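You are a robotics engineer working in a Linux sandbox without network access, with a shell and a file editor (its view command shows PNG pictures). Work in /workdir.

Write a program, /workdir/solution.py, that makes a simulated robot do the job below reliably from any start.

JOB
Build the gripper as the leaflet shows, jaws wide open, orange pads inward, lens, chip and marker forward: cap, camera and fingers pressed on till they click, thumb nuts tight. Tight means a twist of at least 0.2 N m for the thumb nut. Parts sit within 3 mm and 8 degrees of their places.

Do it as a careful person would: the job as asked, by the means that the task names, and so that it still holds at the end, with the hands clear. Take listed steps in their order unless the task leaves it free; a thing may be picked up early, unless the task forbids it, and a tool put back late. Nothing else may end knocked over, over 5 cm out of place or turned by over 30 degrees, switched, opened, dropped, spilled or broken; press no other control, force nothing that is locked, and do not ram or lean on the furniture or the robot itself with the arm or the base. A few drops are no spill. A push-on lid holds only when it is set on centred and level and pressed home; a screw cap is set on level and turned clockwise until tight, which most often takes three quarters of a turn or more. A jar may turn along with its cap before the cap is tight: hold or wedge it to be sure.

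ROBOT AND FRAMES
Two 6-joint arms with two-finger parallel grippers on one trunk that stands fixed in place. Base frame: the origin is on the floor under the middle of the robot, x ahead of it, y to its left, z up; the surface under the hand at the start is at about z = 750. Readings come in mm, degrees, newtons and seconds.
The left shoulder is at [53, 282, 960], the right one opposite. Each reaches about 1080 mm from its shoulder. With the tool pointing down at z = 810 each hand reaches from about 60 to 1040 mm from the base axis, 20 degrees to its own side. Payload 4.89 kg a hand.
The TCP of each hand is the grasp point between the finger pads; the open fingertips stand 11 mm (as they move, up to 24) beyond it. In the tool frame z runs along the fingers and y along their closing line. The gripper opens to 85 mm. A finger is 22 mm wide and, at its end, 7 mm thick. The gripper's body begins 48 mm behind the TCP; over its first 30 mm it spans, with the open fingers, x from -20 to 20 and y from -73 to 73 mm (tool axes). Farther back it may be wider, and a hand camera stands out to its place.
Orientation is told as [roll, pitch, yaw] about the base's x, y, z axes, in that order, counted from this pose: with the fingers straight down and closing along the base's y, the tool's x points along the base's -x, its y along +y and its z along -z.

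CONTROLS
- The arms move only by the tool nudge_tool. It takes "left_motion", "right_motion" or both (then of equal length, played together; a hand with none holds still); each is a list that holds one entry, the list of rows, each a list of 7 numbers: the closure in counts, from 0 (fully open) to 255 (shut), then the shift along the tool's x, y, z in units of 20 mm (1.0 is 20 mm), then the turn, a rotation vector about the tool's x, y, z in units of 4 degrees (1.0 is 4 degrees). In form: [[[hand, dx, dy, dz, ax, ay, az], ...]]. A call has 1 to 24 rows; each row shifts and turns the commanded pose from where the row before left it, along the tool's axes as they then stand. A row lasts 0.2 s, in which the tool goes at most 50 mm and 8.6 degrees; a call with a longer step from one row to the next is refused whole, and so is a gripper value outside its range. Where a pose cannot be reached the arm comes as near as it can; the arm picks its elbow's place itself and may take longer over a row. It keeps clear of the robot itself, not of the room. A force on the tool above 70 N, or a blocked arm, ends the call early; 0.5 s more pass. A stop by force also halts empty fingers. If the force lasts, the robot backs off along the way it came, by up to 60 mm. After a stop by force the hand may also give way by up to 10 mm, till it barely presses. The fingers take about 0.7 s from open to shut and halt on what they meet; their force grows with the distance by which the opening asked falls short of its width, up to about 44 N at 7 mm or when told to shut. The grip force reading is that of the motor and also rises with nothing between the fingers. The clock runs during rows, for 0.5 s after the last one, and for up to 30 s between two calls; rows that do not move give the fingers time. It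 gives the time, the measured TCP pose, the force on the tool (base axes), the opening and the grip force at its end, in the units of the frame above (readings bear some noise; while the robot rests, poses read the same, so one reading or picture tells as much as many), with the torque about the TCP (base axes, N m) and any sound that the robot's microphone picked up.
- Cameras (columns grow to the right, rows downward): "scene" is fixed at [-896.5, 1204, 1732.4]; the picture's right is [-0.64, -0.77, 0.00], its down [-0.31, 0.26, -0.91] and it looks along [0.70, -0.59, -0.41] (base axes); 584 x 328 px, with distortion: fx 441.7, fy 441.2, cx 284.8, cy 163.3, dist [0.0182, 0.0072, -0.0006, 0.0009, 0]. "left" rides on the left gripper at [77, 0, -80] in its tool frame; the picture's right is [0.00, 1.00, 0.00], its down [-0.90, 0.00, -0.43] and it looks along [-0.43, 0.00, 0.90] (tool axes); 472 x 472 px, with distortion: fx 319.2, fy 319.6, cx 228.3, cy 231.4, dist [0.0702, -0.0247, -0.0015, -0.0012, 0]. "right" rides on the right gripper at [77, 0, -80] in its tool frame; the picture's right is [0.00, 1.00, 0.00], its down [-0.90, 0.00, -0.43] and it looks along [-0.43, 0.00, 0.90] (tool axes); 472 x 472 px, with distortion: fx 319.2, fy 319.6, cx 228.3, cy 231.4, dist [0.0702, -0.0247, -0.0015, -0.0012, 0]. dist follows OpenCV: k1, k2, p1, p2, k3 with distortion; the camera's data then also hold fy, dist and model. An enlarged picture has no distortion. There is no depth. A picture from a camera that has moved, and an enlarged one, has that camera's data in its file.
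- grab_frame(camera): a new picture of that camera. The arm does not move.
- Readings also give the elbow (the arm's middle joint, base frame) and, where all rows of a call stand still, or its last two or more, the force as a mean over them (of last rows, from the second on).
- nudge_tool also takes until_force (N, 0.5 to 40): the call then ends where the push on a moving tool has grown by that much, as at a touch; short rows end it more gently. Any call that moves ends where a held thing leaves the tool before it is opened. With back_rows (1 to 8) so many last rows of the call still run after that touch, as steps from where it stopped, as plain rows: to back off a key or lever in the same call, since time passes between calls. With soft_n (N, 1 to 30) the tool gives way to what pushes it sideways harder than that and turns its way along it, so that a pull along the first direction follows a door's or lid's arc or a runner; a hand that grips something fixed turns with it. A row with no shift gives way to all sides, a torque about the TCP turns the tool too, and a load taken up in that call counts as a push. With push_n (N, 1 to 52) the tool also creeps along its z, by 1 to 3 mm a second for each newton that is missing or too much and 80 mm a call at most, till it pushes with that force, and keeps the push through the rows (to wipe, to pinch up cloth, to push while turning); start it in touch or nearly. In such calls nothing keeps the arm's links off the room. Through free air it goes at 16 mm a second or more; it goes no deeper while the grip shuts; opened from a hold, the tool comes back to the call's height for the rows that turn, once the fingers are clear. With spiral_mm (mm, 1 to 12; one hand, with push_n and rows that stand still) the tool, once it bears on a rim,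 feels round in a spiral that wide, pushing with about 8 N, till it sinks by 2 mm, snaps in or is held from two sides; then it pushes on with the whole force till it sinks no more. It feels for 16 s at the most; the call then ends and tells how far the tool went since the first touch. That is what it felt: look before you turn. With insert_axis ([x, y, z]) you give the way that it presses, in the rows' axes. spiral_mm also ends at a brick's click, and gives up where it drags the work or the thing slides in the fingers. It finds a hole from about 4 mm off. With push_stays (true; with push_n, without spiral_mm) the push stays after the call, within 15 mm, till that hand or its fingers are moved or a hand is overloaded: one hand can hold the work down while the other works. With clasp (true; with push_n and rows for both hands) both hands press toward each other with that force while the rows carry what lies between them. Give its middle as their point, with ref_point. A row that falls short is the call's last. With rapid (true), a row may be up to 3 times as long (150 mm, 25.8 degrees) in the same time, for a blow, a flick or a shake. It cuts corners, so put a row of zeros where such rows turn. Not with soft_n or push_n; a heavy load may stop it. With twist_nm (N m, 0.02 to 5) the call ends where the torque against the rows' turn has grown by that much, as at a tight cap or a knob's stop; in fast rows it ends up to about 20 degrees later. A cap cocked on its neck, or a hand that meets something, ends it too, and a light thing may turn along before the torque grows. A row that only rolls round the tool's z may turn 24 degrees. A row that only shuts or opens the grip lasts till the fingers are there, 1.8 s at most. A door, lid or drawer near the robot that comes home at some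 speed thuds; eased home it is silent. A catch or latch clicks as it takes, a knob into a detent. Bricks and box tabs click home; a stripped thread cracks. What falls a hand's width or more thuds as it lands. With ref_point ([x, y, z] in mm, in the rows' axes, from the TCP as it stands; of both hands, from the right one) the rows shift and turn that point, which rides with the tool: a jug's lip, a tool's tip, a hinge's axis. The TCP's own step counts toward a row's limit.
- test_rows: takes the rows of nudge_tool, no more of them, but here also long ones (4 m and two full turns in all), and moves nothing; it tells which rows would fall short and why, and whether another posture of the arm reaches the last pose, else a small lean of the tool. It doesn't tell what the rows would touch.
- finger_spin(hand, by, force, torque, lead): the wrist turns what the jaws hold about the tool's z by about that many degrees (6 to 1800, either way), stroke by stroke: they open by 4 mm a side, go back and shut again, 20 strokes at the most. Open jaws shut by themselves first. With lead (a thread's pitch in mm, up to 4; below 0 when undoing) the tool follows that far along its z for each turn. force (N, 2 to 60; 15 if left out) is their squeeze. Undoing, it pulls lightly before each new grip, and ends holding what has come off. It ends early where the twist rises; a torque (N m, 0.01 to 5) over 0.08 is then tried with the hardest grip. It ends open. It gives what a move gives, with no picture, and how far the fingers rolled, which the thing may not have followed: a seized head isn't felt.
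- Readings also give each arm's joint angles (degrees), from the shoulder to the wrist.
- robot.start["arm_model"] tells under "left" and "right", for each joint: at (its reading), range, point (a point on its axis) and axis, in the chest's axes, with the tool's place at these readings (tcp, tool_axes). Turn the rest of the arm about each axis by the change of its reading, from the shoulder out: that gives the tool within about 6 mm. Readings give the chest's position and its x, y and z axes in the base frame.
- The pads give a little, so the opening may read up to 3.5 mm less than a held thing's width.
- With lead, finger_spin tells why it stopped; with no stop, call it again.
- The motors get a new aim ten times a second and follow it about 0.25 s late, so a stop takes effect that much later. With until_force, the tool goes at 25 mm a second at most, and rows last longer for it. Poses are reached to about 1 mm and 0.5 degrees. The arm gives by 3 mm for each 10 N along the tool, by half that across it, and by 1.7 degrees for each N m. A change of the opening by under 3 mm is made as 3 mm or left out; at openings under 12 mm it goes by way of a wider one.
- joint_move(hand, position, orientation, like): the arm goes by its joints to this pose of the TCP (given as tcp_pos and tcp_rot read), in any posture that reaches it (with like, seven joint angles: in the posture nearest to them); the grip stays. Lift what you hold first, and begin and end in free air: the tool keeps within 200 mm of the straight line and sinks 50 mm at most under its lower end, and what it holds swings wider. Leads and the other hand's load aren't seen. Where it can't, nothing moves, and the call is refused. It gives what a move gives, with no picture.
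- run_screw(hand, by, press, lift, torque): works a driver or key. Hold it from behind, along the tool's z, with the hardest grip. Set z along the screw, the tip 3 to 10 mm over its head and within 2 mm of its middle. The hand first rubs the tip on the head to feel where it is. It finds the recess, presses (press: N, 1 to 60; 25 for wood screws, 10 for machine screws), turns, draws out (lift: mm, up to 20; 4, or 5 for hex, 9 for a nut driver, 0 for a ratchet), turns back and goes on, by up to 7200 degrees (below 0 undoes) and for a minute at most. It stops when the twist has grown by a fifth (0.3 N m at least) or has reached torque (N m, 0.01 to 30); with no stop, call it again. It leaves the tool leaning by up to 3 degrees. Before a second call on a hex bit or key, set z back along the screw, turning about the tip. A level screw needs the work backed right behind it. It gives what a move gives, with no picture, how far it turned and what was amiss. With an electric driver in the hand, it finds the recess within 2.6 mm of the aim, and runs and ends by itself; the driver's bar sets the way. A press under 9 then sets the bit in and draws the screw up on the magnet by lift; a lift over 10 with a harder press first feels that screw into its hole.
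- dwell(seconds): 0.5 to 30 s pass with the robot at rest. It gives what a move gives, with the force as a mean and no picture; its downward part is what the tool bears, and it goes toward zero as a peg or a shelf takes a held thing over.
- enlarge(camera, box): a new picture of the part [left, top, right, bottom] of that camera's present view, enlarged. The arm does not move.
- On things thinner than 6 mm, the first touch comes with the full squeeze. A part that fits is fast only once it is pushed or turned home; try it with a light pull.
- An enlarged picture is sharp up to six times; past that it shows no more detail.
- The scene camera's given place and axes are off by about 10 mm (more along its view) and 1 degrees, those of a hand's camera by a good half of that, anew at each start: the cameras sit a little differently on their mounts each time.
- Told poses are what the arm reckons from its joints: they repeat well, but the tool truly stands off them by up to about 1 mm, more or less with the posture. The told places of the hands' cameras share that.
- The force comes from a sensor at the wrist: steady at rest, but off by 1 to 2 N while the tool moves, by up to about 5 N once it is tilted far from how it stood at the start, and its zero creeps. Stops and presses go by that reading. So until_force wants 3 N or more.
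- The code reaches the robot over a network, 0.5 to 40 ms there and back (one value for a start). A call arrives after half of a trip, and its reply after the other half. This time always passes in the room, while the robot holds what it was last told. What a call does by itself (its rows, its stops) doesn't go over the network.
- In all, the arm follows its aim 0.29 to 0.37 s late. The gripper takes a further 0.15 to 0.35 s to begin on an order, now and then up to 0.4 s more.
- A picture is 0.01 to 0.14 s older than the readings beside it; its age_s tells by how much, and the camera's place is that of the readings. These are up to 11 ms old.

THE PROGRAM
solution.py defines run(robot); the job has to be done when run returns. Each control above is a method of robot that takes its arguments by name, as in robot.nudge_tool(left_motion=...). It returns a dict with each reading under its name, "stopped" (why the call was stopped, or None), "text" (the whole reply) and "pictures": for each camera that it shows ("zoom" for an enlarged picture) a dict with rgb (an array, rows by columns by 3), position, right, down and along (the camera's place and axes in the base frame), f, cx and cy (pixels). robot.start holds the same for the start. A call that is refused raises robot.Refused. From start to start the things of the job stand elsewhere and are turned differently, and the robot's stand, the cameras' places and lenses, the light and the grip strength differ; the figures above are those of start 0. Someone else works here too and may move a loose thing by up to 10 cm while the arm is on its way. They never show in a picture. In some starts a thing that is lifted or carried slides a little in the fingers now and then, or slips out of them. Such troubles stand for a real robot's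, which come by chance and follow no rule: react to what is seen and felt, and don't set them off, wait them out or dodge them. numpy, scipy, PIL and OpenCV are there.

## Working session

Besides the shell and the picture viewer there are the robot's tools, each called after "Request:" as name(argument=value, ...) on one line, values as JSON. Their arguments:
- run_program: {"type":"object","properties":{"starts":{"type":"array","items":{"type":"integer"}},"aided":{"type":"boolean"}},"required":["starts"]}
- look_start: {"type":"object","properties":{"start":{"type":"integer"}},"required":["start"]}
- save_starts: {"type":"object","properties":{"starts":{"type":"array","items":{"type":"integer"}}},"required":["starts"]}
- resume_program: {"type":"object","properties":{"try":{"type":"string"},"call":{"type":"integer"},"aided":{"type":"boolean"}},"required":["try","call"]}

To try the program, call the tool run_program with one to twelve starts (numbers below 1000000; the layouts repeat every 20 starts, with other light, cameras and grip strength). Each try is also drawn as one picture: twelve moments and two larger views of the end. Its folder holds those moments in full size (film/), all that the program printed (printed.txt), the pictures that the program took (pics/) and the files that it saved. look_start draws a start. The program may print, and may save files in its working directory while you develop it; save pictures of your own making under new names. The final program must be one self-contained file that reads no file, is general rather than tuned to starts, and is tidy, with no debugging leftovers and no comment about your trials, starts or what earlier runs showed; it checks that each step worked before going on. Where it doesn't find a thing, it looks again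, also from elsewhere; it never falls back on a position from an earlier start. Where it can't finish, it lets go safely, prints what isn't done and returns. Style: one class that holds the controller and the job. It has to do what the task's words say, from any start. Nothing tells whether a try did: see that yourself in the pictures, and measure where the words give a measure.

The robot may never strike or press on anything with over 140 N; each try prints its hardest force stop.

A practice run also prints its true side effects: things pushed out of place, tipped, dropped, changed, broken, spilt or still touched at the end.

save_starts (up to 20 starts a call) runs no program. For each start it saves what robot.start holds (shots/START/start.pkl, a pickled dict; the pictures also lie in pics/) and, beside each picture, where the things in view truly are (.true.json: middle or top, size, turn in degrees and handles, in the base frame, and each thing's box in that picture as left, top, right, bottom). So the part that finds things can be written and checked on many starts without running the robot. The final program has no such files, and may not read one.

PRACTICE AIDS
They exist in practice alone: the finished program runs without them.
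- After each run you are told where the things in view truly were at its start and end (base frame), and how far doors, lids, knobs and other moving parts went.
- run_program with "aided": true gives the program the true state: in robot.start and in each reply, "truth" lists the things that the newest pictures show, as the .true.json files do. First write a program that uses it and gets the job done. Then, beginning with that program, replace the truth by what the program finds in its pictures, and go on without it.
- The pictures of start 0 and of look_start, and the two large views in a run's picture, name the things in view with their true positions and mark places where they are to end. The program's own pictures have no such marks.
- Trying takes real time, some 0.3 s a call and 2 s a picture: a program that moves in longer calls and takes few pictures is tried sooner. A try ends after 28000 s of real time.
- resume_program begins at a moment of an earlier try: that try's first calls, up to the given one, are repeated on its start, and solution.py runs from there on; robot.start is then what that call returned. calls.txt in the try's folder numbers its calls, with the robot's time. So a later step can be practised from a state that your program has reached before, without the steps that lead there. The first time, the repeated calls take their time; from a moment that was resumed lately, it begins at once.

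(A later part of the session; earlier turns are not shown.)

View /workdir/pics/b.png

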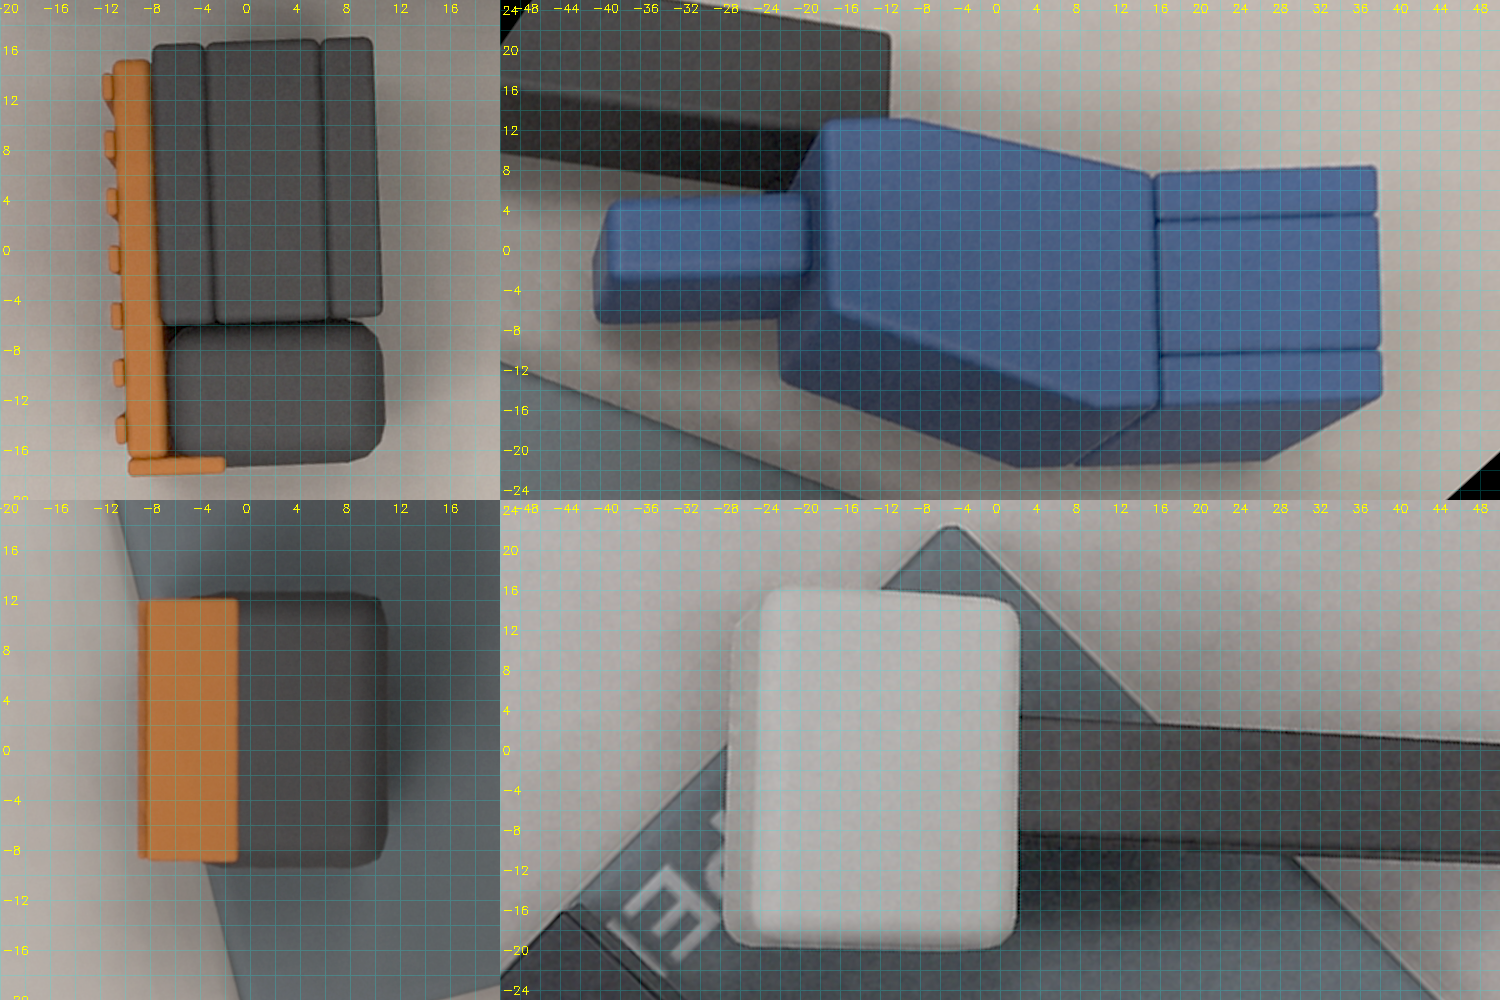

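```bash
cd /workdir && ls -la . dev runs
```

```text
.:
total 40
drwxr-xr-x  7 agent agent 4096 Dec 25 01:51 .
drwxr-xr-x 22 root  root  4096 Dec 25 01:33 ..
drwxr-xr-x  2 agent agent 4096 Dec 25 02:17 dev
drwxr-xr-x  2 agent agent 4096 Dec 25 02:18 pics
drwxr-xr-x 16 agent agent 4096 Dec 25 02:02 runs
drwxr-xr-x 22 agent agent 4096 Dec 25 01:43 shots
-rw-r--r--  1 agent agent 4389 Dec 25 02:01 solution.py
drwxr-xr-x  3 agent agent 4096 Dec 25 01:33 start0

dev:
total 96
drwxr-xr-x 2 agent agent  4096 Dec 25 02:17 .
drwxr-xr-x 7 agent agent  4096 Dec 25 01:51 ..
-rw-r--r-- 1 agent agent   474 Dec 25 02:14 b1.pkl
-rw-r--r-- 1 agent agent  8921 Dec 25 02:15 b2.pkl
-rw-r--r-- 1 agent agent  9017 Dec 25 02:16 b3.pkl
-rw-r--r-- 1 agent agent  2036 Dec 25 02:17 ba.py
-rw-r--r-- 1 agent agent  2729 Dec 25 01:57 base.py
-rw-r--r-- 1 agent agent   278 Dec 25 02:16 corr1l.pkl
-rw-r--r-- 1 agent agent   278 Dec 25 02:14 corr1r.pkl
-rw-r--r-- 1 agent agent  1129 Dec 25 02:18 corrs.pkl
-rw-r--r-- 1 agent agent  5930 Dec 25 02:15 devfit.py
-rw-r--r-- 1 agent agent 14095 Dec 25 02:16 geom.py
-rw-r--r-- 1 agent agent   684 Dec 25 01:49 mont.py
-rw-r--r-- 1 agent agent   557 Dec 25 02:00 sm.py
-rw-r--r-- 1 agent agent  1986 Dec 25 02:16 t1.py
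-rw-r--r-- 1 agent agent  1034 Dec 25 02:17 t2.py

runs:
total 64
drwxr-xr-x 16 agent agent 4096 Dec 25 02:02 .
drwxr-xr-x  7 agent agent 4096 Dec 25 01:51 ..
drwxr-xr-x  3 agent agent 4096 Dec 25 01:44 002_start1
drwxr-xr-x  4 agent agent 4096 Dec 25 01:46 003_start0
drwxr-xr-x  4 agent agent 4096 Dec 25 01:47 004_start0
drwxr-xr-x  4 agent agent 4096 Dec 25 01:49 005_start0
drwxr-xr-x  4 agent agent 4096 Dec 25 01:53 006_start1
drwxr-xr-x  4 agent agent 4096 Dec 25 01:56 007_start1
drwxr-xr-x  4 agent agent 4096 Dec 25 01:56 007_start2
drwxr-xr-x  4 agent agent 4096 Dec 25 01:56 007_start3
drwxr-xr-x  4 agent agent 4096 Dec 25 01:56 007_start4
drwxr-xr-x  4 agent agent 4096 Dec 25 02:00 008_start1
drwxr-xr-x  4 agent agent 4096 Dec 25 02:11 009_start1
drwxr-xr-x  4 agent agent 4096 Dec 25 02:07 009_start2
drwxr-xr-x  4 agent agent 4096 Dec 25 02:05 009_start4
drwxr-xr-x  4 agent agent 4096 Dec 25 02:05 009_start7
```

```bash
cd /workdir && cat dev/geom.py
```

```text
import numpy as np
import cv2
from scipy.spatial import ConvexHull
from scipy.spatial.transform import Rotation


# ---------------------------------------------------------------- poses

def pose(position=(0, 0, 0), turn=None):
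    """A 4 x 4 pose from a position and a rotation matrix."""
    out = np.eye(4)
    out[:3, 3] = position
    if turn is not None:
        out[:3, :3] = turn
    return out


def spin(axis, degrees):
    """The rotation matrix about an axis ('x', 'y', 'z' or a vector)."""
    axis = np.eye(3)['xyz'.index(axis)] if isinstance(axis, str) else unit(axis)
    return Rotation.from_rotvec(axis * np.radians(degrees)).as_matrix()


def turned(axis, degrees):
    return pose(turn=spin(axis, degrees))


def inverse(t):
    return pose(-t[:3, :3].T @ t[:3, 3], t[:3, :3].T)


def apply(t, points):
    return np.asarray(points, float) @ t[:3, :3].T + t[:3, 3]


def unit(v):
    v = np.asarray(v, float)
    return v / (np.linalg.norm(v, axis=-1, keepdims=True) + 1e-12)


def rotvec(turn):
    return Rotation.from_matrix(turn[:3, :3]).as_rotvec()


def angle_between(a, b):
    """The angle in degrees between two orientations."""
    return np.degrees(np.arccos(np.clip((np.sum(a[:3, :3] * b[:3, :3]) - 1) / 2, -1, 1)))


def twist(step):
    """A small pose from a shift (mm) and a rotation vector (radians)."""
    return pose(step[:3], Rotation.from_rotvec(step[3:]).as_matrix())


# ---------------------------------------------------------------- shapes

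class Solid:
    """A convex piece of a shape: its planes, its edges and its colour."""

    def __init__(self, corners, colour=None, bevel=0.0):
        self.corners = np.asarray(corners, float)
        self.colour, self.bevel = colour, bevel
        hull = ConvexHull(self.corners)
        _, first, face = np.unique(np.round(hull.equations, 5) + 0.0, axis=0, return_index=True, return_inverse=True)
        self.planes = hull.equations[first]
        self.triangles = self.corners[hull.simplices]
        self.normals = hull.equations[:, :3]
        self.edges = []
        for i, neighbours in enumerate(hull.neighbors):
            for k, j in enumerate(neighbours):
                if i < j and face.flat[i] != face.flat[j]:
                    a, b = self.corners[np.delete(hull.simplices[i], k)]
                    self.edges.append((a, b, self.normals[i], self.normals[j]))

    def depth(self, points):
        """About how far the points lie outside (negative: inside)."""
        return (points @ self.planes[:, :3].T + self.planes[:, 3]).max(axis=-1)


def prism(outline, z0, z1, colour=None, bevel=0.0, at=None):
    corners = [(x, y, z) for x, y in outline for z in (z0, z1)]
    return Solid(corners if at is None else apply(at, corners), colour, bevel)


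def box(x0, x1, y0, y1, z0, z1, colour=None, bevel=0.0, at=None):
    return prism([(x0, y0), (x1, y0), (x1, y1), (x0, y1)], z0, z1, colour, bevel, at)


def ring(radius, sides, x=0.0, y=0.0):
    angles = np.arange(sides) * 2 * np.pi / sides
    return np.c_[x + radius * np.cos(angles), y + radius * np.sin(angles)]


def rod(radius, z0, z1, colour=None, bevel=0.0, x=0.0, y=0.0, at=None):
    return prism(ring(radius, 36 if radius > 5 else 20, x, y), z0, z1, colour, bevel, at)


def peg(radius, z0, z1, tip, point, colour=None, x=0.0, y=0.0, at=None):
    """A rod whose last bit (point) tapers to the tip's radius."""
    corners = [(*p, z) for r, z in ((radius, z0), (radius, z1 - point), (tip, z1)) for p in ring(r, 20, x, y)]
    return Solid(corners if at is None else apply(at, corners), colour)


class Shape:
    """A rigid thing: solids less holes, with points along its edges and on its faces."""

    def __init__(self, solids, holes=(), spacing=1.0):
        self.solids, self.holes = list(solids), list(holes)
        pieces = self.solids + self.holes
        self.planes = np.vstack([s.planes for s in pieces])
        self.starts = np.cumsum([0] + [len(s.planes) for s in pieces[:-1]])
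        self.corners = np.vstack([s.corners for s in self.solids])
        self.middle = (self.corners.min(0) + self.corners.max(0)) / 2
        self.radius = np.linalg.norm(self.corners - self.middle, axis=1).max()
        self.spacing = spacing
        self._sample_edges()

    def depths(self, points):
        return np.maximum.reduceat(points @ self.planes[:, :3].T + self.planes[:, 3], self.starts, axis=1)

    def distance(self, points):
        """About how far the points lie outside the shape (negative: inside)."""
        depths, n = self.depths(points), len(self.solids)
        outside = depths[:, :n].min(1)
        return np.maximum(outside, -depths[:, n:].min(1)) if self.holes else outside

    def owner(self, points):
        """The number of the last solid that holds each point, or -1."""
        inside, n = self.depths(points) < 0, len(self.solids)
        last = (inside[:, :n] * np.arange(1, n + 1)).max(1) - 1
        return np.where(inside[:, n:].any(1), -1, last)

    def _sample_edges(self):
        rows = []
        for piece in self.solids + self.holes:
            for a, b, n1, n2 in piece.edges:
                count = max(1, int(round(np.linalg.norm(b - a) / self.spacing)))
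                for share in (np.arange(count) + 0.5) / count:
                    rows.append(np.r_[a + (b - a) * share, unit(b - a), n1, n2, piece.bevel, piece in self.holes])
        rows = np.array(rows)
        point, n1, n2, hole = rows[:, :3], rows[:, 6:9], rows[:, 9:12], rows[:, 13] > 0
        cosine = np.sum(n1 * n2, axis=1, keepdims=True)
        off1, off2 = unit(n1 - cosine * n2), unit(n2 - cosine * n1)
        around = np.array([self.owner(point + 0.04 * (i * off1 + j * off2)) for i, j in ((-1, -1), (1, -1), (-1, 1), (1, 1))]).T
        filled = around >= 0
        count = filled.sum(1)
        colours = np.array([hash(s.colour) for s in self.solids] + [0])[around]
        seam = (count == 2) & (colours.max(1, where=filled, initial=np.iinfo(int).min) != colours.min(1, where=filled, initial=np.iinfo(int).max))
        lone = np.where(count == 1, filled.argmax(1), filled.argmin(1))
        flip = np.where(count == 1, 1, -1)[:, None]
        n1 = n1 * flip * np.where(lone % 2 == 0, 1, -1)[:, None]
        n2 = n2 * flip * np.where(lone < 2, 1, -1)[:, None]
        first_out = filled[:, 0] & filled[:, 2] | filled[:, 1] & filled[:, 3]
        flat = np.where(first_out[:, None], rows[:, 6:9], rows[:, 9:12]) * np.where(filled[:, 0], 1, -1)[:, None]
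        n1[seam], n2[seam] = flat[seam], flat[seam]
        smooth = (cosine[:, 0] > 0.94) & ~seam
        keep = ((count == 1) | (count == 3) | seam) & ~(smooth & (hole | (count != 1)))
        _, unique = np.unique(np.round(point[keep] / (0.3 * self.spacing)), axis=0, return_index=True)
        keep = np.flatnonzero(keep)[np.sort(unique)]
        self.point, self.tangent, self.n1, self.n2 = point[keep], rows[keep, 3:6], n1[keep], n2[keep]
        self.convex, self.smooth = count[keep] == 1, smooth[keep]
        self.bevel = rows[keep, 12] * (self.convex & ~self.smooth)

    def blocks(self, points, eye):
        """Which of the points the shape hides from the eye (both in its own frame)."""
        height = points @ self.planes[:, :3].T + self.planes[:, 3]
        rate = (self.planes[:, :3] @ eye + self.planes[:, 3]) - height
        rate[np.abs(rate) < 1e-9] = 1e-9
        cross = -height / rate
        enter = np.maximum(np.maximum.reduceat(np.where(rate < 0, cross, -1.0), self.starts, axis=1), 0)
        leave = np.minimum(np.minimum.reduceat(np.where(rate > 0, cross, 2.0), self.starts, axis=1), 1)
        n = len(self.solids)
        hit = leave[:, :n] > enter[:, :n] + 1e-4
        for k in range(n, n + len(self.holes)):
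            hit &= ~((enter[:, k:k + 1] <= enter[:, :n] + 1e-3) & (leave[:, k:k + 1] >= leave[:, :n] - 1e-3))
        return hit.any(1)

    def edges_from(self, eye, limit=None):
        """The edge points that the eye sees, their tangents, and whether they are on the outline."""
        ray = unit(eye - self.point)
        face1, face2 = np.sum(ray * self.n1, axis=1), np.sum(ray * self.n2, axis=1)
        outline = self.convex & (face1 * face2 <= 0)
        index = np.flatnonzero(outline | (~self.smooth & (np.minimum(face1, face2) > 0)))
        if limit and len(index) > limit:
            index = index[np.linspace(0, len(index) - 1, limit).astype(int)]
        outward = unit(self.n1[index] + self.n2[index])
        seen = ~self.blocks(self.point[index] + 0.1 * outward, eye)
        index, outward = index[seen], outward[seen]
        side = unit(np.cross(self.tangent[index], ray[index]))
        side *= np.where(np.sum(side * outward, axis=1) < 0, -1, 1)[:, None]
        bevel = self.bevel[index, None]
        axis = self.point[index] - bevel * outward / np.sum(outward * self.n1[index], axis=1, keepdims=True)
        points = axis + bevel * np.where(outline[index, None], side, outward)
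        return points, side, outline[index], self.bevel[index]


# ---------------------------------------------------------------- pictures

MOUNT = pose((77, 0, -80), np.array([[0, 1, 0], [-0.9026, 0, -0.4305], [-0.4305, 0, 0.9026]]).T)


def nearest_turn(matrix):
    u, _, vt = np.linalg.svd(matrix)
    return u @ vt


class Picture:
    """A hand camera's picture without distortion, with the pose of the camera."""

    def __init__(self, data, correction):
        self.f, self.centre = data['f'], np.array([data['cx'], data['cy']])
        rgb = data['rgb']
        if 'dist' in data:
            lens = np.array([[self.f, 0, data['cx']], [0, data['fy'], data['cy']], [0, 0, 1]])
            ideal = lens.copy()
            ideal[1, 1] = self.f
            maps = cv2.initUndistortRectifyMap(lens, np.array(data['dist']), None, ideal, rgb.shape[1::-1], cv2.CV_32F)
            rgb = cv2.remap(rgb, *maps, cv2.INTER_CUBIC, borderMode=cv2.BORDER_REPLICATE)
        self.rgb = rgb
        self.size = np.array(rgb.shape[1::-1])
        self.told = pose(data['position'], nearest_turn(np.array([data['right'], data['down'], data['along']]).T))
        self.pose = self.told @ correction
        self.tone = cv2.GaussianBlur(np.log(rgb.astype(np.float32) + 30), (0, 0), 0.8)

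    @property
    def eye(self):
        return self.pose[:3, 3]

    def project(self, points):
        local = apply(inverse(self.pose), points)
        return self.centre + self.f * local[..., :2] / np.maximum(local[..., 2:], 1)

    def shows(self, pixels, margin=3):
        return np.all((pixels >= margin) & (pixels <= self.size - 1 - margin), axis=-1)

    def rays(self, pixels):
        flat = (np.asarray(pixels, float) - self.centre) / self.f
        return np.concatenate([flat, np.ones_like(flat[..., :1])], axis=-1) @ self.pose[:3, :3].T

    def on_level(self, pixels, z):
        rays = self.rays(pixels)
        return self.eye + rays * (z - self.eye[2]) / rays[..., 2:]


def sample(image, pixels):
    pixels = pixels.astype(np.float32)
    return cv2.remap(image, pixels[..., 0], pixels[..., 1], cv2.INTER_LINEAR, borderMode=cv2.BORDER_REPLICATE)


class Edges:
    """A shape's edges in a picture, each with the steps in tone that lie near it."""

    def __init__(self, picture, shape, place, reach, hiders=(), limit=500):
        self.picture = picture
        points, sides, outline, bevel = shape.edges_from(apply(inverse(place), picture.eye), limit)
        world = apply(place, points)
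        keep = picture.shows(picture.project(world))
        for other, at in hiders:
            back = inverse(at)
            keep[keep] = ~other.blocks(apply(back, world[keep] + 0.3 * unit(picture.eye - world[keep])), apply(back, picture.eye))
        self.points, self.outline, world = points[keep], outline[keep], world[keep]
        self.pixels = picture.project(world)
        self.normals = unit(picture.project(world + 0.1 * sides[keep] @ place[:3, :3].T) - self.pixels)
        self.scale = picture.f / apply(inverse(picture.pose), world)[:, 2]
        self.blur = np.hypot(0.5 / self.scale, np.where(self.outline, 0.05, 0.1 + 0.4 * bevel[keep]))
        self.steps = self.strength = np.zeros((0, 1))
        if keep.any():
            self._find_steps(int(np.ceil(max(reach * np.median(self.scale), 2))) + 2)

    def _find_steps(self, half):
        along = np.arange(-half, half + 1)
        line = self.pixels[:, None] + along[None, :, None] * self.normals[:, None]
        tangent = self.normals[:, None, ::-1] * [1, -1]
        profile = sum(sample(self.picture.tone, line + k * tangent) for k in (-1.3, 0, 1.3)) / 3
        slope = np.linalg.norm(profile[:, 2:] - profile[:, :-2], axis=2) / 2
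        before, here, after = slope[:, :-2], slope[:, 1:-1], slope[:, 2:]
        peaks = np.where((here > before) & (here >= after) & self.picture.shows(line[:, 2:-2], 1), here, 0)
        best = np.argsort(-peaks, axis=1)[:, :4]
        shift = 0.5 * (before - after) / np.minimum(before - 2 * here + after, -1e-9)
        self.strength = np.take_along_axis(peaks, best, 1)
        self.steps = along[2:-2][best] + np.clip(np.take_along_axis(shift, best, 1), -0.5, 0.5)

    def match(self, place, width):
        """Misfits (mm) to the likeliest steps and their weights, with the shape at a place."""
        moved = np.sum((self.picture.project(apply(place, self.points)) - self.pixels) * self.normals, axis=1)
        misfit = (self.steps - moved[:, None]) / self.scale[:, None]
        spread = np.hypot(width, self.blur)
        clear = self.strength ** 2 / (self.strength ** 2 + 0.025 ** 2)
        fitness = clear * np.exp(-0.5 * (misfit / spread[:, None]) ** 2)
        best = (fitness * self.strength ** 0.3).argmax(1)[:, None]
        return np.take_along_axis(misfit, best, 1)[:, 0], np.take_along_axis(fitness, best, 1)[:, 0]

    def directions(self, place):
        """The points in the world, and the ways in which their misfits count."""
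        world = apply(place, self.points)
        flat = (self.pixels - self.picture.centre) / self.picture.f
        return world, np.c_[self.normals, -np.sum(self.normals * flat, axis=1)] @ self.picture.pose[:3, :3].T
```

```bash
cd /workdir && cat dev/devfit.py dev/base.py dev/t1.py dev/sm.py
```

```text
import sys,pickle,numpy as np,cv2
sys.path.insert(0,'/workdir/dev')
from geom import *
from sm import sm,gam
np.set_printoptions(precision=3,suppress=True,linewidth=160)
def overlay(pic,items,hiders=(),up=2,g=0.7):
    im=cv2.resize(gam(pic.rgb,g).astype(np.uint8),None,fx=up,fy=up,interpolation=cv2.INTER_CUBIC)
    for shape,place in items:
        e=Edges(pic,shape,place,1,hiders,None)
        for (u,v),o in zip(e.pixels,e.outline):
            cv2.circle(im,(int(((u+.5)*up-.5)*16),int(((v+.5)*up-.5)*16)),14,(255,0,0) if o else (0,255,0),-1,cv2.LINE_AA,4)
    return im
def joint(pics,shape,place,corr,sched,free_pose=(0,1,2,3,4,5),free_cam=True,perview=0):
    """pose (+camera correction) fit"""
    for reach,width in sched:
        for p in pics: p.pose=p.told@corr
        E=[Edges(p,shape,place,reach) for p in pics]; E=[e for e in E if len(e.points)]
        for it in range(4):
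            H=np.eye(12)*1e-6;g=np.zeros(12);c=apply(place,shape.middle)
            for e in E:
                r,w=e.match(place,width); X,d=e.directions(place); P=e.picture.pose
                dl=d@P[:3,:3]; Xl=apply(inverse(P),X)
                J=np.c_[d,np.cross(X-c,d),-dl,-np.cross(Xl,dl)]
                w=w/(width**2+e.blur**2); H+=J.T@(J*w[:,None]); g+=J.T@(w*r)
            idx=list(free_pose)+(list(range(6,12)) if free_cam else [])
            s=np.zeros(12); s[idx]=np.linalg.solve(H[np.ix_(idx,idx)],g[idx])
            place=pose(c)@twist(s[:6])@pose(-c)@place; corr=corr@twist(s[6:])
            for p in pics: p.pose=p.told@corr
    return place,corr,[e.match(place,0.15)[1].mean() for e in E]
def ortho(pic,place,z,x0,x1,y0,y1,res=0.15,axes=(0,1),grid=5,g=0.6):
    xs=np.arange(x0,x1,res); ys=np.arange(y1,y0,-res); X,Y=np.meshgrid(xs,ys); P=np.full(X.shape+(3,),float(z)); P[...,axes[0]]=X; P[...,axes[1]]=Y
    uv=pic.project(apply(place,P)); im=gam(cv2.remap(pic.rgb,uv[...,0].astype(np.float32),uv[...,1].astype(np.float32),cv2.INTER_CUBIC),g).astype(np.uint8)
    return im
def grid(im,x0,x1,y0,y1,res,step=5):
    im=im.copy(); o=im.copy()
    for x in np.arange(np.ceil(x0/step)*step,x1,step):
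        u=int(round((x-x0)/res)); cv2.line(o,(u,0),(u,im.shape[0]),(0,255,255),1); 
    for y in np.arange(np.ceil(y0/step)*step,y1,step):
        v=int(round((y1-y)/res)); cv2.line(o,(0,v),(im.shape[1],v),(0,255,255),1)
    im=cv2.addWeighted(im,.8,o,.2,0)
    for x in np.arange(np.ceil(x0/step/2)*step*2,x1,step*2): cv2.putText(im,'%g'%x,(int((x-x0)/res)-8,12),0,.4,(255,255,0),1)
    for y in np.arange(np.ceil(y0/step/2)*step*2,y1,step*2): cv2.putText(im,'%g'%y,(2,int((y1-y)/res)+4),0,.4,(255,255,0),1)
    return im
from scipy.spatial import cKDTree
def dimfit(groups,make,P,sched,fixed=(),viewsig=(0.7,0.15),verbose=True,posesig=None,limit=700):
    """groups: list of [pics, place]; fits params P, the places and a small pose change per view (pictures with the same told pose share it)"""
    names=[k for k in P if k not in fixed]; P=dict(P)
    keys={}
    for gi,g in enumerate(groups):
        for p in g[0]:
            p.vi=keys.setdefault((gi,)+tuple(np.round(p.told[:3,3])),len(keys))
            if not hasattr(p,'base'): p.base=p.pose.copy(); p.dv=np.zeros(6)
    nP,nG,nV=len(names),len(groups),len(keys); N=nP+6*nG+6*nV
    for reach,width in sched:
        sh=make(P); pcs=sh.solids+sh.holes
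        rows=[]
        for k,s in enumerate(pcs):
            for a,b,_,_ in s.edges:
                ia=np.argmin(np.linalg.norm(s.corners-a,axis=1)); ib=np.argmin(np.linalg.norm(s.corners-b,axis=1)); n=max(1,int(round(np.linalg.norm(b-a)/sh.spacing)))
                for t in (np.arange(n)+.5)/n: rows.append((k,ia,ib,t,*(a+(b-a)*t)))
        rows=np.array(rows); off=np.cumsum([0]+[len(s.corners) for s in pcs]); ii=cKDTree(rows[:,4:]).query(sh.point)[1]; rows=rows[ii]
        A=(off[rows[:,0].astype(int)]+rows[:,1]).astype(int);Bq=(off[rows[:,0].astype(int)]+rows[:,2]).astype(int);t=rows[:,3:4]
        C0=np.vstack([s.corners for s in pcs]); D=[]
        import geom; keepf=Shape._sample_edges; Shape._sample_edges=lambda s:None
        for k in names:
            s2=make({**P,k:P[k]+0.01}); dC=(np.vstack([s.corners for s in s2.solids+s2.holes])-C0)/0.01; D.append(dC[A]*(1-t)+dC[Bq]*t)
        Shape._sample_edges=keepf
        D=np.array(D).reshape(nP,len(A),3); tree=cKDTree(sh.point)
        H=np.zeros((N,N));g=np.zeros(N);sc=[]
        for gi,G in enumerate(groups):
            place=G[1]; c=apply(place,sh.middle)
            for p in G[0]:
                e=Edges(p,sh,place,reach,G[2] if len(G)>2 else (),limit)
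                if not len(e.points): continue
                r,w=e.match(place,width); X,d=e.directions(place); sc.append(e.match(place,.15)[1].mean())
                idx=tree.query(e.points)[1]
                J=np.c_[np.einsum('kni,ni->nk',D[:,idx],d@place[:3,:3]),d,np.cross(X-c,d),-d,-np.cross(X-c,d)]
                w=w/(width**2+e.blur**2)*0.1
                ix=np.r_[np.arange(nP),nP+6*gi+np.arange(6),nP+6*nG+6*p.vi+np.arange(6)]
                H[np.ix_(ix,ix)]+=J.T@(J*w[:,None]); g[ix]+=J.T@(w*r)
        info=np.diag(H)[:nP].copy()
        pr=np.r_[np.full(nP,.3),np.tile([1e-2]*3+[1]*3 if posesig is None else posesig,nG),np.tile([viewsig[0]**-2]*3+[np.radians(viewsig[1])**-2]*3,nV)]
        H+=np.diag(pr); done=set()
        for G in groups:
            for p in G[0]:
                if p.vi not in done: o=nP+6*nG+6*p.vi; g[o:o+6]-=pr[o:o+6]*p.dv; done.add(p.vi)
        s=np.linalg.solve(H,g)
        for i,k in enumerate(names): P[k]+=s[i]
        for gi,G in enumerate(groups):
            c=apply(G[1],sh.middle); G[1]=pose(c)@twist(s[nP+6*gi:nP+6*gi+6])@pose(-c)@G[1]
            for p in G[0]:
                o=nP+6*nG+6*p.vi; p.dv=p.dv+s[o:o+6]; p.pose=pose(c)@twist(p.dv)@pose(-c)@p.base
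    if verbose: print('score %.2f'%np.mean(sc),' '.join('%s=%.2f%s'%(k,P[k],'?' if info[i]<3 else '') for i,k in enumerate(names)))
    return P
import numpy as np, json, pickle
from scipy.spatial.transform import Rotation as Rot
R0=np.diag([-1.,1.,-1.])
def rpy2R(r): return Rot.from_euler('xyz',r,degrees=True).as_matrix()@R0
def R2rpy(R): return Rot.from_matrix(R@R0.T).as_euler('xyz',degrees=True)
CAMP=np.array([77.,0,-80]); CAMA=np.array([-0.4305,0,0.9026])
class B:
    def __init__(s,robot):
        s.r=robot; s.last=robot.start
        s.grip={'left':0,'right':0}
        s.cmd={h:s.pose(h) for h in s.grip}
        s.shots=[]; s.logf=open('log.txt','w')
    def log(s,*a): print(*a,file=s.logf,flush=True)
    def pose(s,h):
        return np.array(s.last[h+'_tcp_pos'],float), rpy2R(s.last[h+'_tcp_rot'])
    def rows(s,h,p,R,step=45,astep=8,g=None):
        p0,R0_=s.cmd[h]
        rv=Rot.from_matrix(R0_.T@R).as_rotvec()
        n=int(max(1,np.ceil(np.linalg.norm(p-p0)/step),np.ceil(np.degrees(np.linalg.norm(rv))/astep)))
        out=[];Rc=R0_
        for i in range(n):
            d=Rc.T@((p-p0)/n)/20
            out.append([s.grip[h] if g is None else g,*d.tolist(),*(np.degrees(rv)/n/4).tolist()])
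            Rc=Rc@Rot.from_rotvec(rv/n).as_matrix()
        return out
    def go(s,h,p,rpy,step=45,**kw):
        R=rpy2R(rpy) if np.ndim(rpy)==1 else rpy
        p=np.array(p,float)
        rows=s.rows(h,p,R,step=step)
        for i in range(0,len(rows),24):
            s.last=s.r.nudge_tool(**{h+'_motion':[rows[i:i+24]]},**kw)
        s.cmd[h]=(p,R)
        if s.last['stopped'] or np.linalg.norm(s.pose(h)[0]-p)>2.5:
            s.log('OFF',h,p,s.pose(h)[0],s.last['stopped'],[l for l in s.last['text'].split('\n') if 'short' in l]); s.cmd[h]=s.pose(h)
        return s.last
    def setgrip(s,h,g):
        s.grip[h]=g; s.last=s.r.nudge_tool(**{h+'_motion':[[[g,0,0,0,0,0,0]]]})
    def view(s,h,T,d,yaw,pitch,roll=0):
        R=Rot.from_euler('ZYX',[yaw,pitch,roll],degrees=True).as_matrix()@R0
        p=np.array(T,float)-R@CAMA*d-R@CAMP
        s.go(h,p,R); s.last=s.r.dwell(seconds=0.5)
    def shot(s,h,tag,box=None):
        r=s.r.grab_frame(camera=h) if box is None else s.r.enlarge(camera=h,box=[float(x) for x in box])
        pic=dict(r['pictures'][h if box is None else 'zoom']); pic.update(tag=tag,hand=h,truth=r.get('truth'),read={k:v for k,v in s.last.items() if k not in('pictures','truth','text')})
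        s.shots.append(pic); return pic
    def zoom_on(s,h,tag,T,radius):
        p,R=s.pose(h); c=p+R@CAMP
        ax=np.array([R[:,1],R@np.array([-0.9026,0,-0.4305]),R@CAMA]); q=ax@(np.array(T)-c)
        u,v,r=228+319*q[0]/q[2],231+319*q[1]/q[2],max(39.5,319*radius/q[2])
        u=np.clip(u,r,472-r);v=np.clip(v,r,472-r)
        return s.shot(h,tag,[u-r,v-r,u+r,v+r])
    def save(s): pickle.dump(s.shots,open('shots.pkl','wb'))
from devfit import *
from PIL import Image
S=pickle.load(open('runs/008_start1/shots.pkl','rb')); place,c=pickle.load(open('dev/b1.pkl','rb'))
def mk(P):
    p=type('P',(),P); s=[]; b=0.4
    s.append(rod(p.fr,0,p.fz,'m'))
    s.append(box(-p.L,p.L,-p.W,p.W,p.zb,p.zf,'g',b))
    for i in (1,-1):
        at=turned('z',0 if i>0 else 180)
        s+=[box(-p.L,p.L,p.py,p.W,p.zf,p.zd,'g',b,at),box(p.rx,p.L,-p.py,p.py,p.zf,p.zd,'g',b,at),box(p.ex,p.L,-p.cy,p.cy,p.zd,p.zt,'g',b,at),
            box(p.r0,p.ex,-p.r2,-p.r1,p.zd,p.rz,'g',b,at), peg(p.sr,p.zd,p.sz,p.st,p.sp,'m',0,p.sy,at)]
        for j in (1,-1):
            s+=[box(i*p.px,i*p.rx,j*p.ry,j*p.py,p.zf,p.zd,'g',b),box(i*p.cx,i*p.L,j*p.cy,j*p.W,p.zd,p.zt,'g',b),peg(p.pr,p.zt,p.pz,p.pt,p.pp,'m',i*p.pxx,j*p.sy)]
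            s+=[box(i*p.hx+j*p.hi,i*p.hx+j*p.ho,-p.hy,-p.W,p.hf,p.ht,'k',b),box(i*p.hx+j*p.hl,i*p.hx+j*p.hi,-p.hy,-p.hs,p.hf,p.ht,'k',b)]
        s+=[box(i*p.hx-p.ho,i*p.hx+p.ho,-p.hy,-p.W,p.hb,p.hf,'k',b)]
    s+=[box(-p.ko,p.ko,p.W,p.ky+p.ko,p.kb,p.kt,'k',b)]
    return Shape(s,[box(-p.ki,p.ki,p.ky-p.ki,p.ky+p.ki,p.kf,p.kt)],1.5)
P=dict(fr=68,fz=10,L=85,W=52,zb=10,zf=20,py=21.7,zd=42,rx=45.5,ex=76.5,cy=29.3,zt=56,r0=50,r1=9.8,r2=12.3,rz=46,sr=3,sz=78,sy=37,px=22,ry=13.3,cx=26,pr=2.5,pz=64,pxx=45,hx=46,hi=20.7,ho=25,hy=60,hf=14,ht=40,hl=17,hs=57,hb=9,ko=10.8,ky=63,kb=10,kt=42,ki=6.3,kf=20)
P.update(pickle.load(open('dev/b2.pkl','rb'))[0]);P.update(st=2.2,sp=1.5,sz=78,pt=1.5,pp=1.5,pz=65,pr=2.5,rz=48.5,r1=9.7,r0=50,kb=20,kf=24,fz=12.4,zf=20.5)
if __name__=='__main__':
    pics=[Picture(s,c) for s in S if s['tag']=='bodyz']
    G=[[pics,place]]
    P=dimfit(G,mk,P,[(2,.8)]*4+[(1.2,.4)]*3+[(1,.2)]*3,fixed=('L',),posesig=[1e-2,1e-2,1e-2,1e9,1e9,1])
    print(G[0][1]); (np.array([np.r_[p.dv[:3],np.degrees(p.dv[3:])] for p in pics[::4]]))
    pickle.dump((P,G[0][1],[p.pose for p in pics]),open('dev/b3.pkl','wb'))
    sm([overlay(pics[i],[(mk(P),G[0][1])],g=.5) for i in (8,37,38)],'pics/a.png',3,520)
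import sys,pickle,numpy as np
from PIL import Image, ImageDraw
def sm(ims,out,cols=3,size=472,labels=None):
    rows=(len(ims)+cols-1)//cols
    M=Image.new('RGB',(cols*size,rows*size))
    for i,a in enumerate(ims):
        im=Image.fromarray(np.clip(a,0,255).astype(np.uint8)); s=size/max(im.size); im=im.resize((int(im.size[0]*s),int(im.size[1]*s)),Image.LANCZOS)
        if labels: ImageDraw.Draw(im).text((3,3),str(labels[i]),fill=(255,255,0))
        M.paste(im,((i%cols)*size,(i//cols)*size))
    M.save(out)
def gam(a,g=0.6): return 255*(a/255.)**g
```

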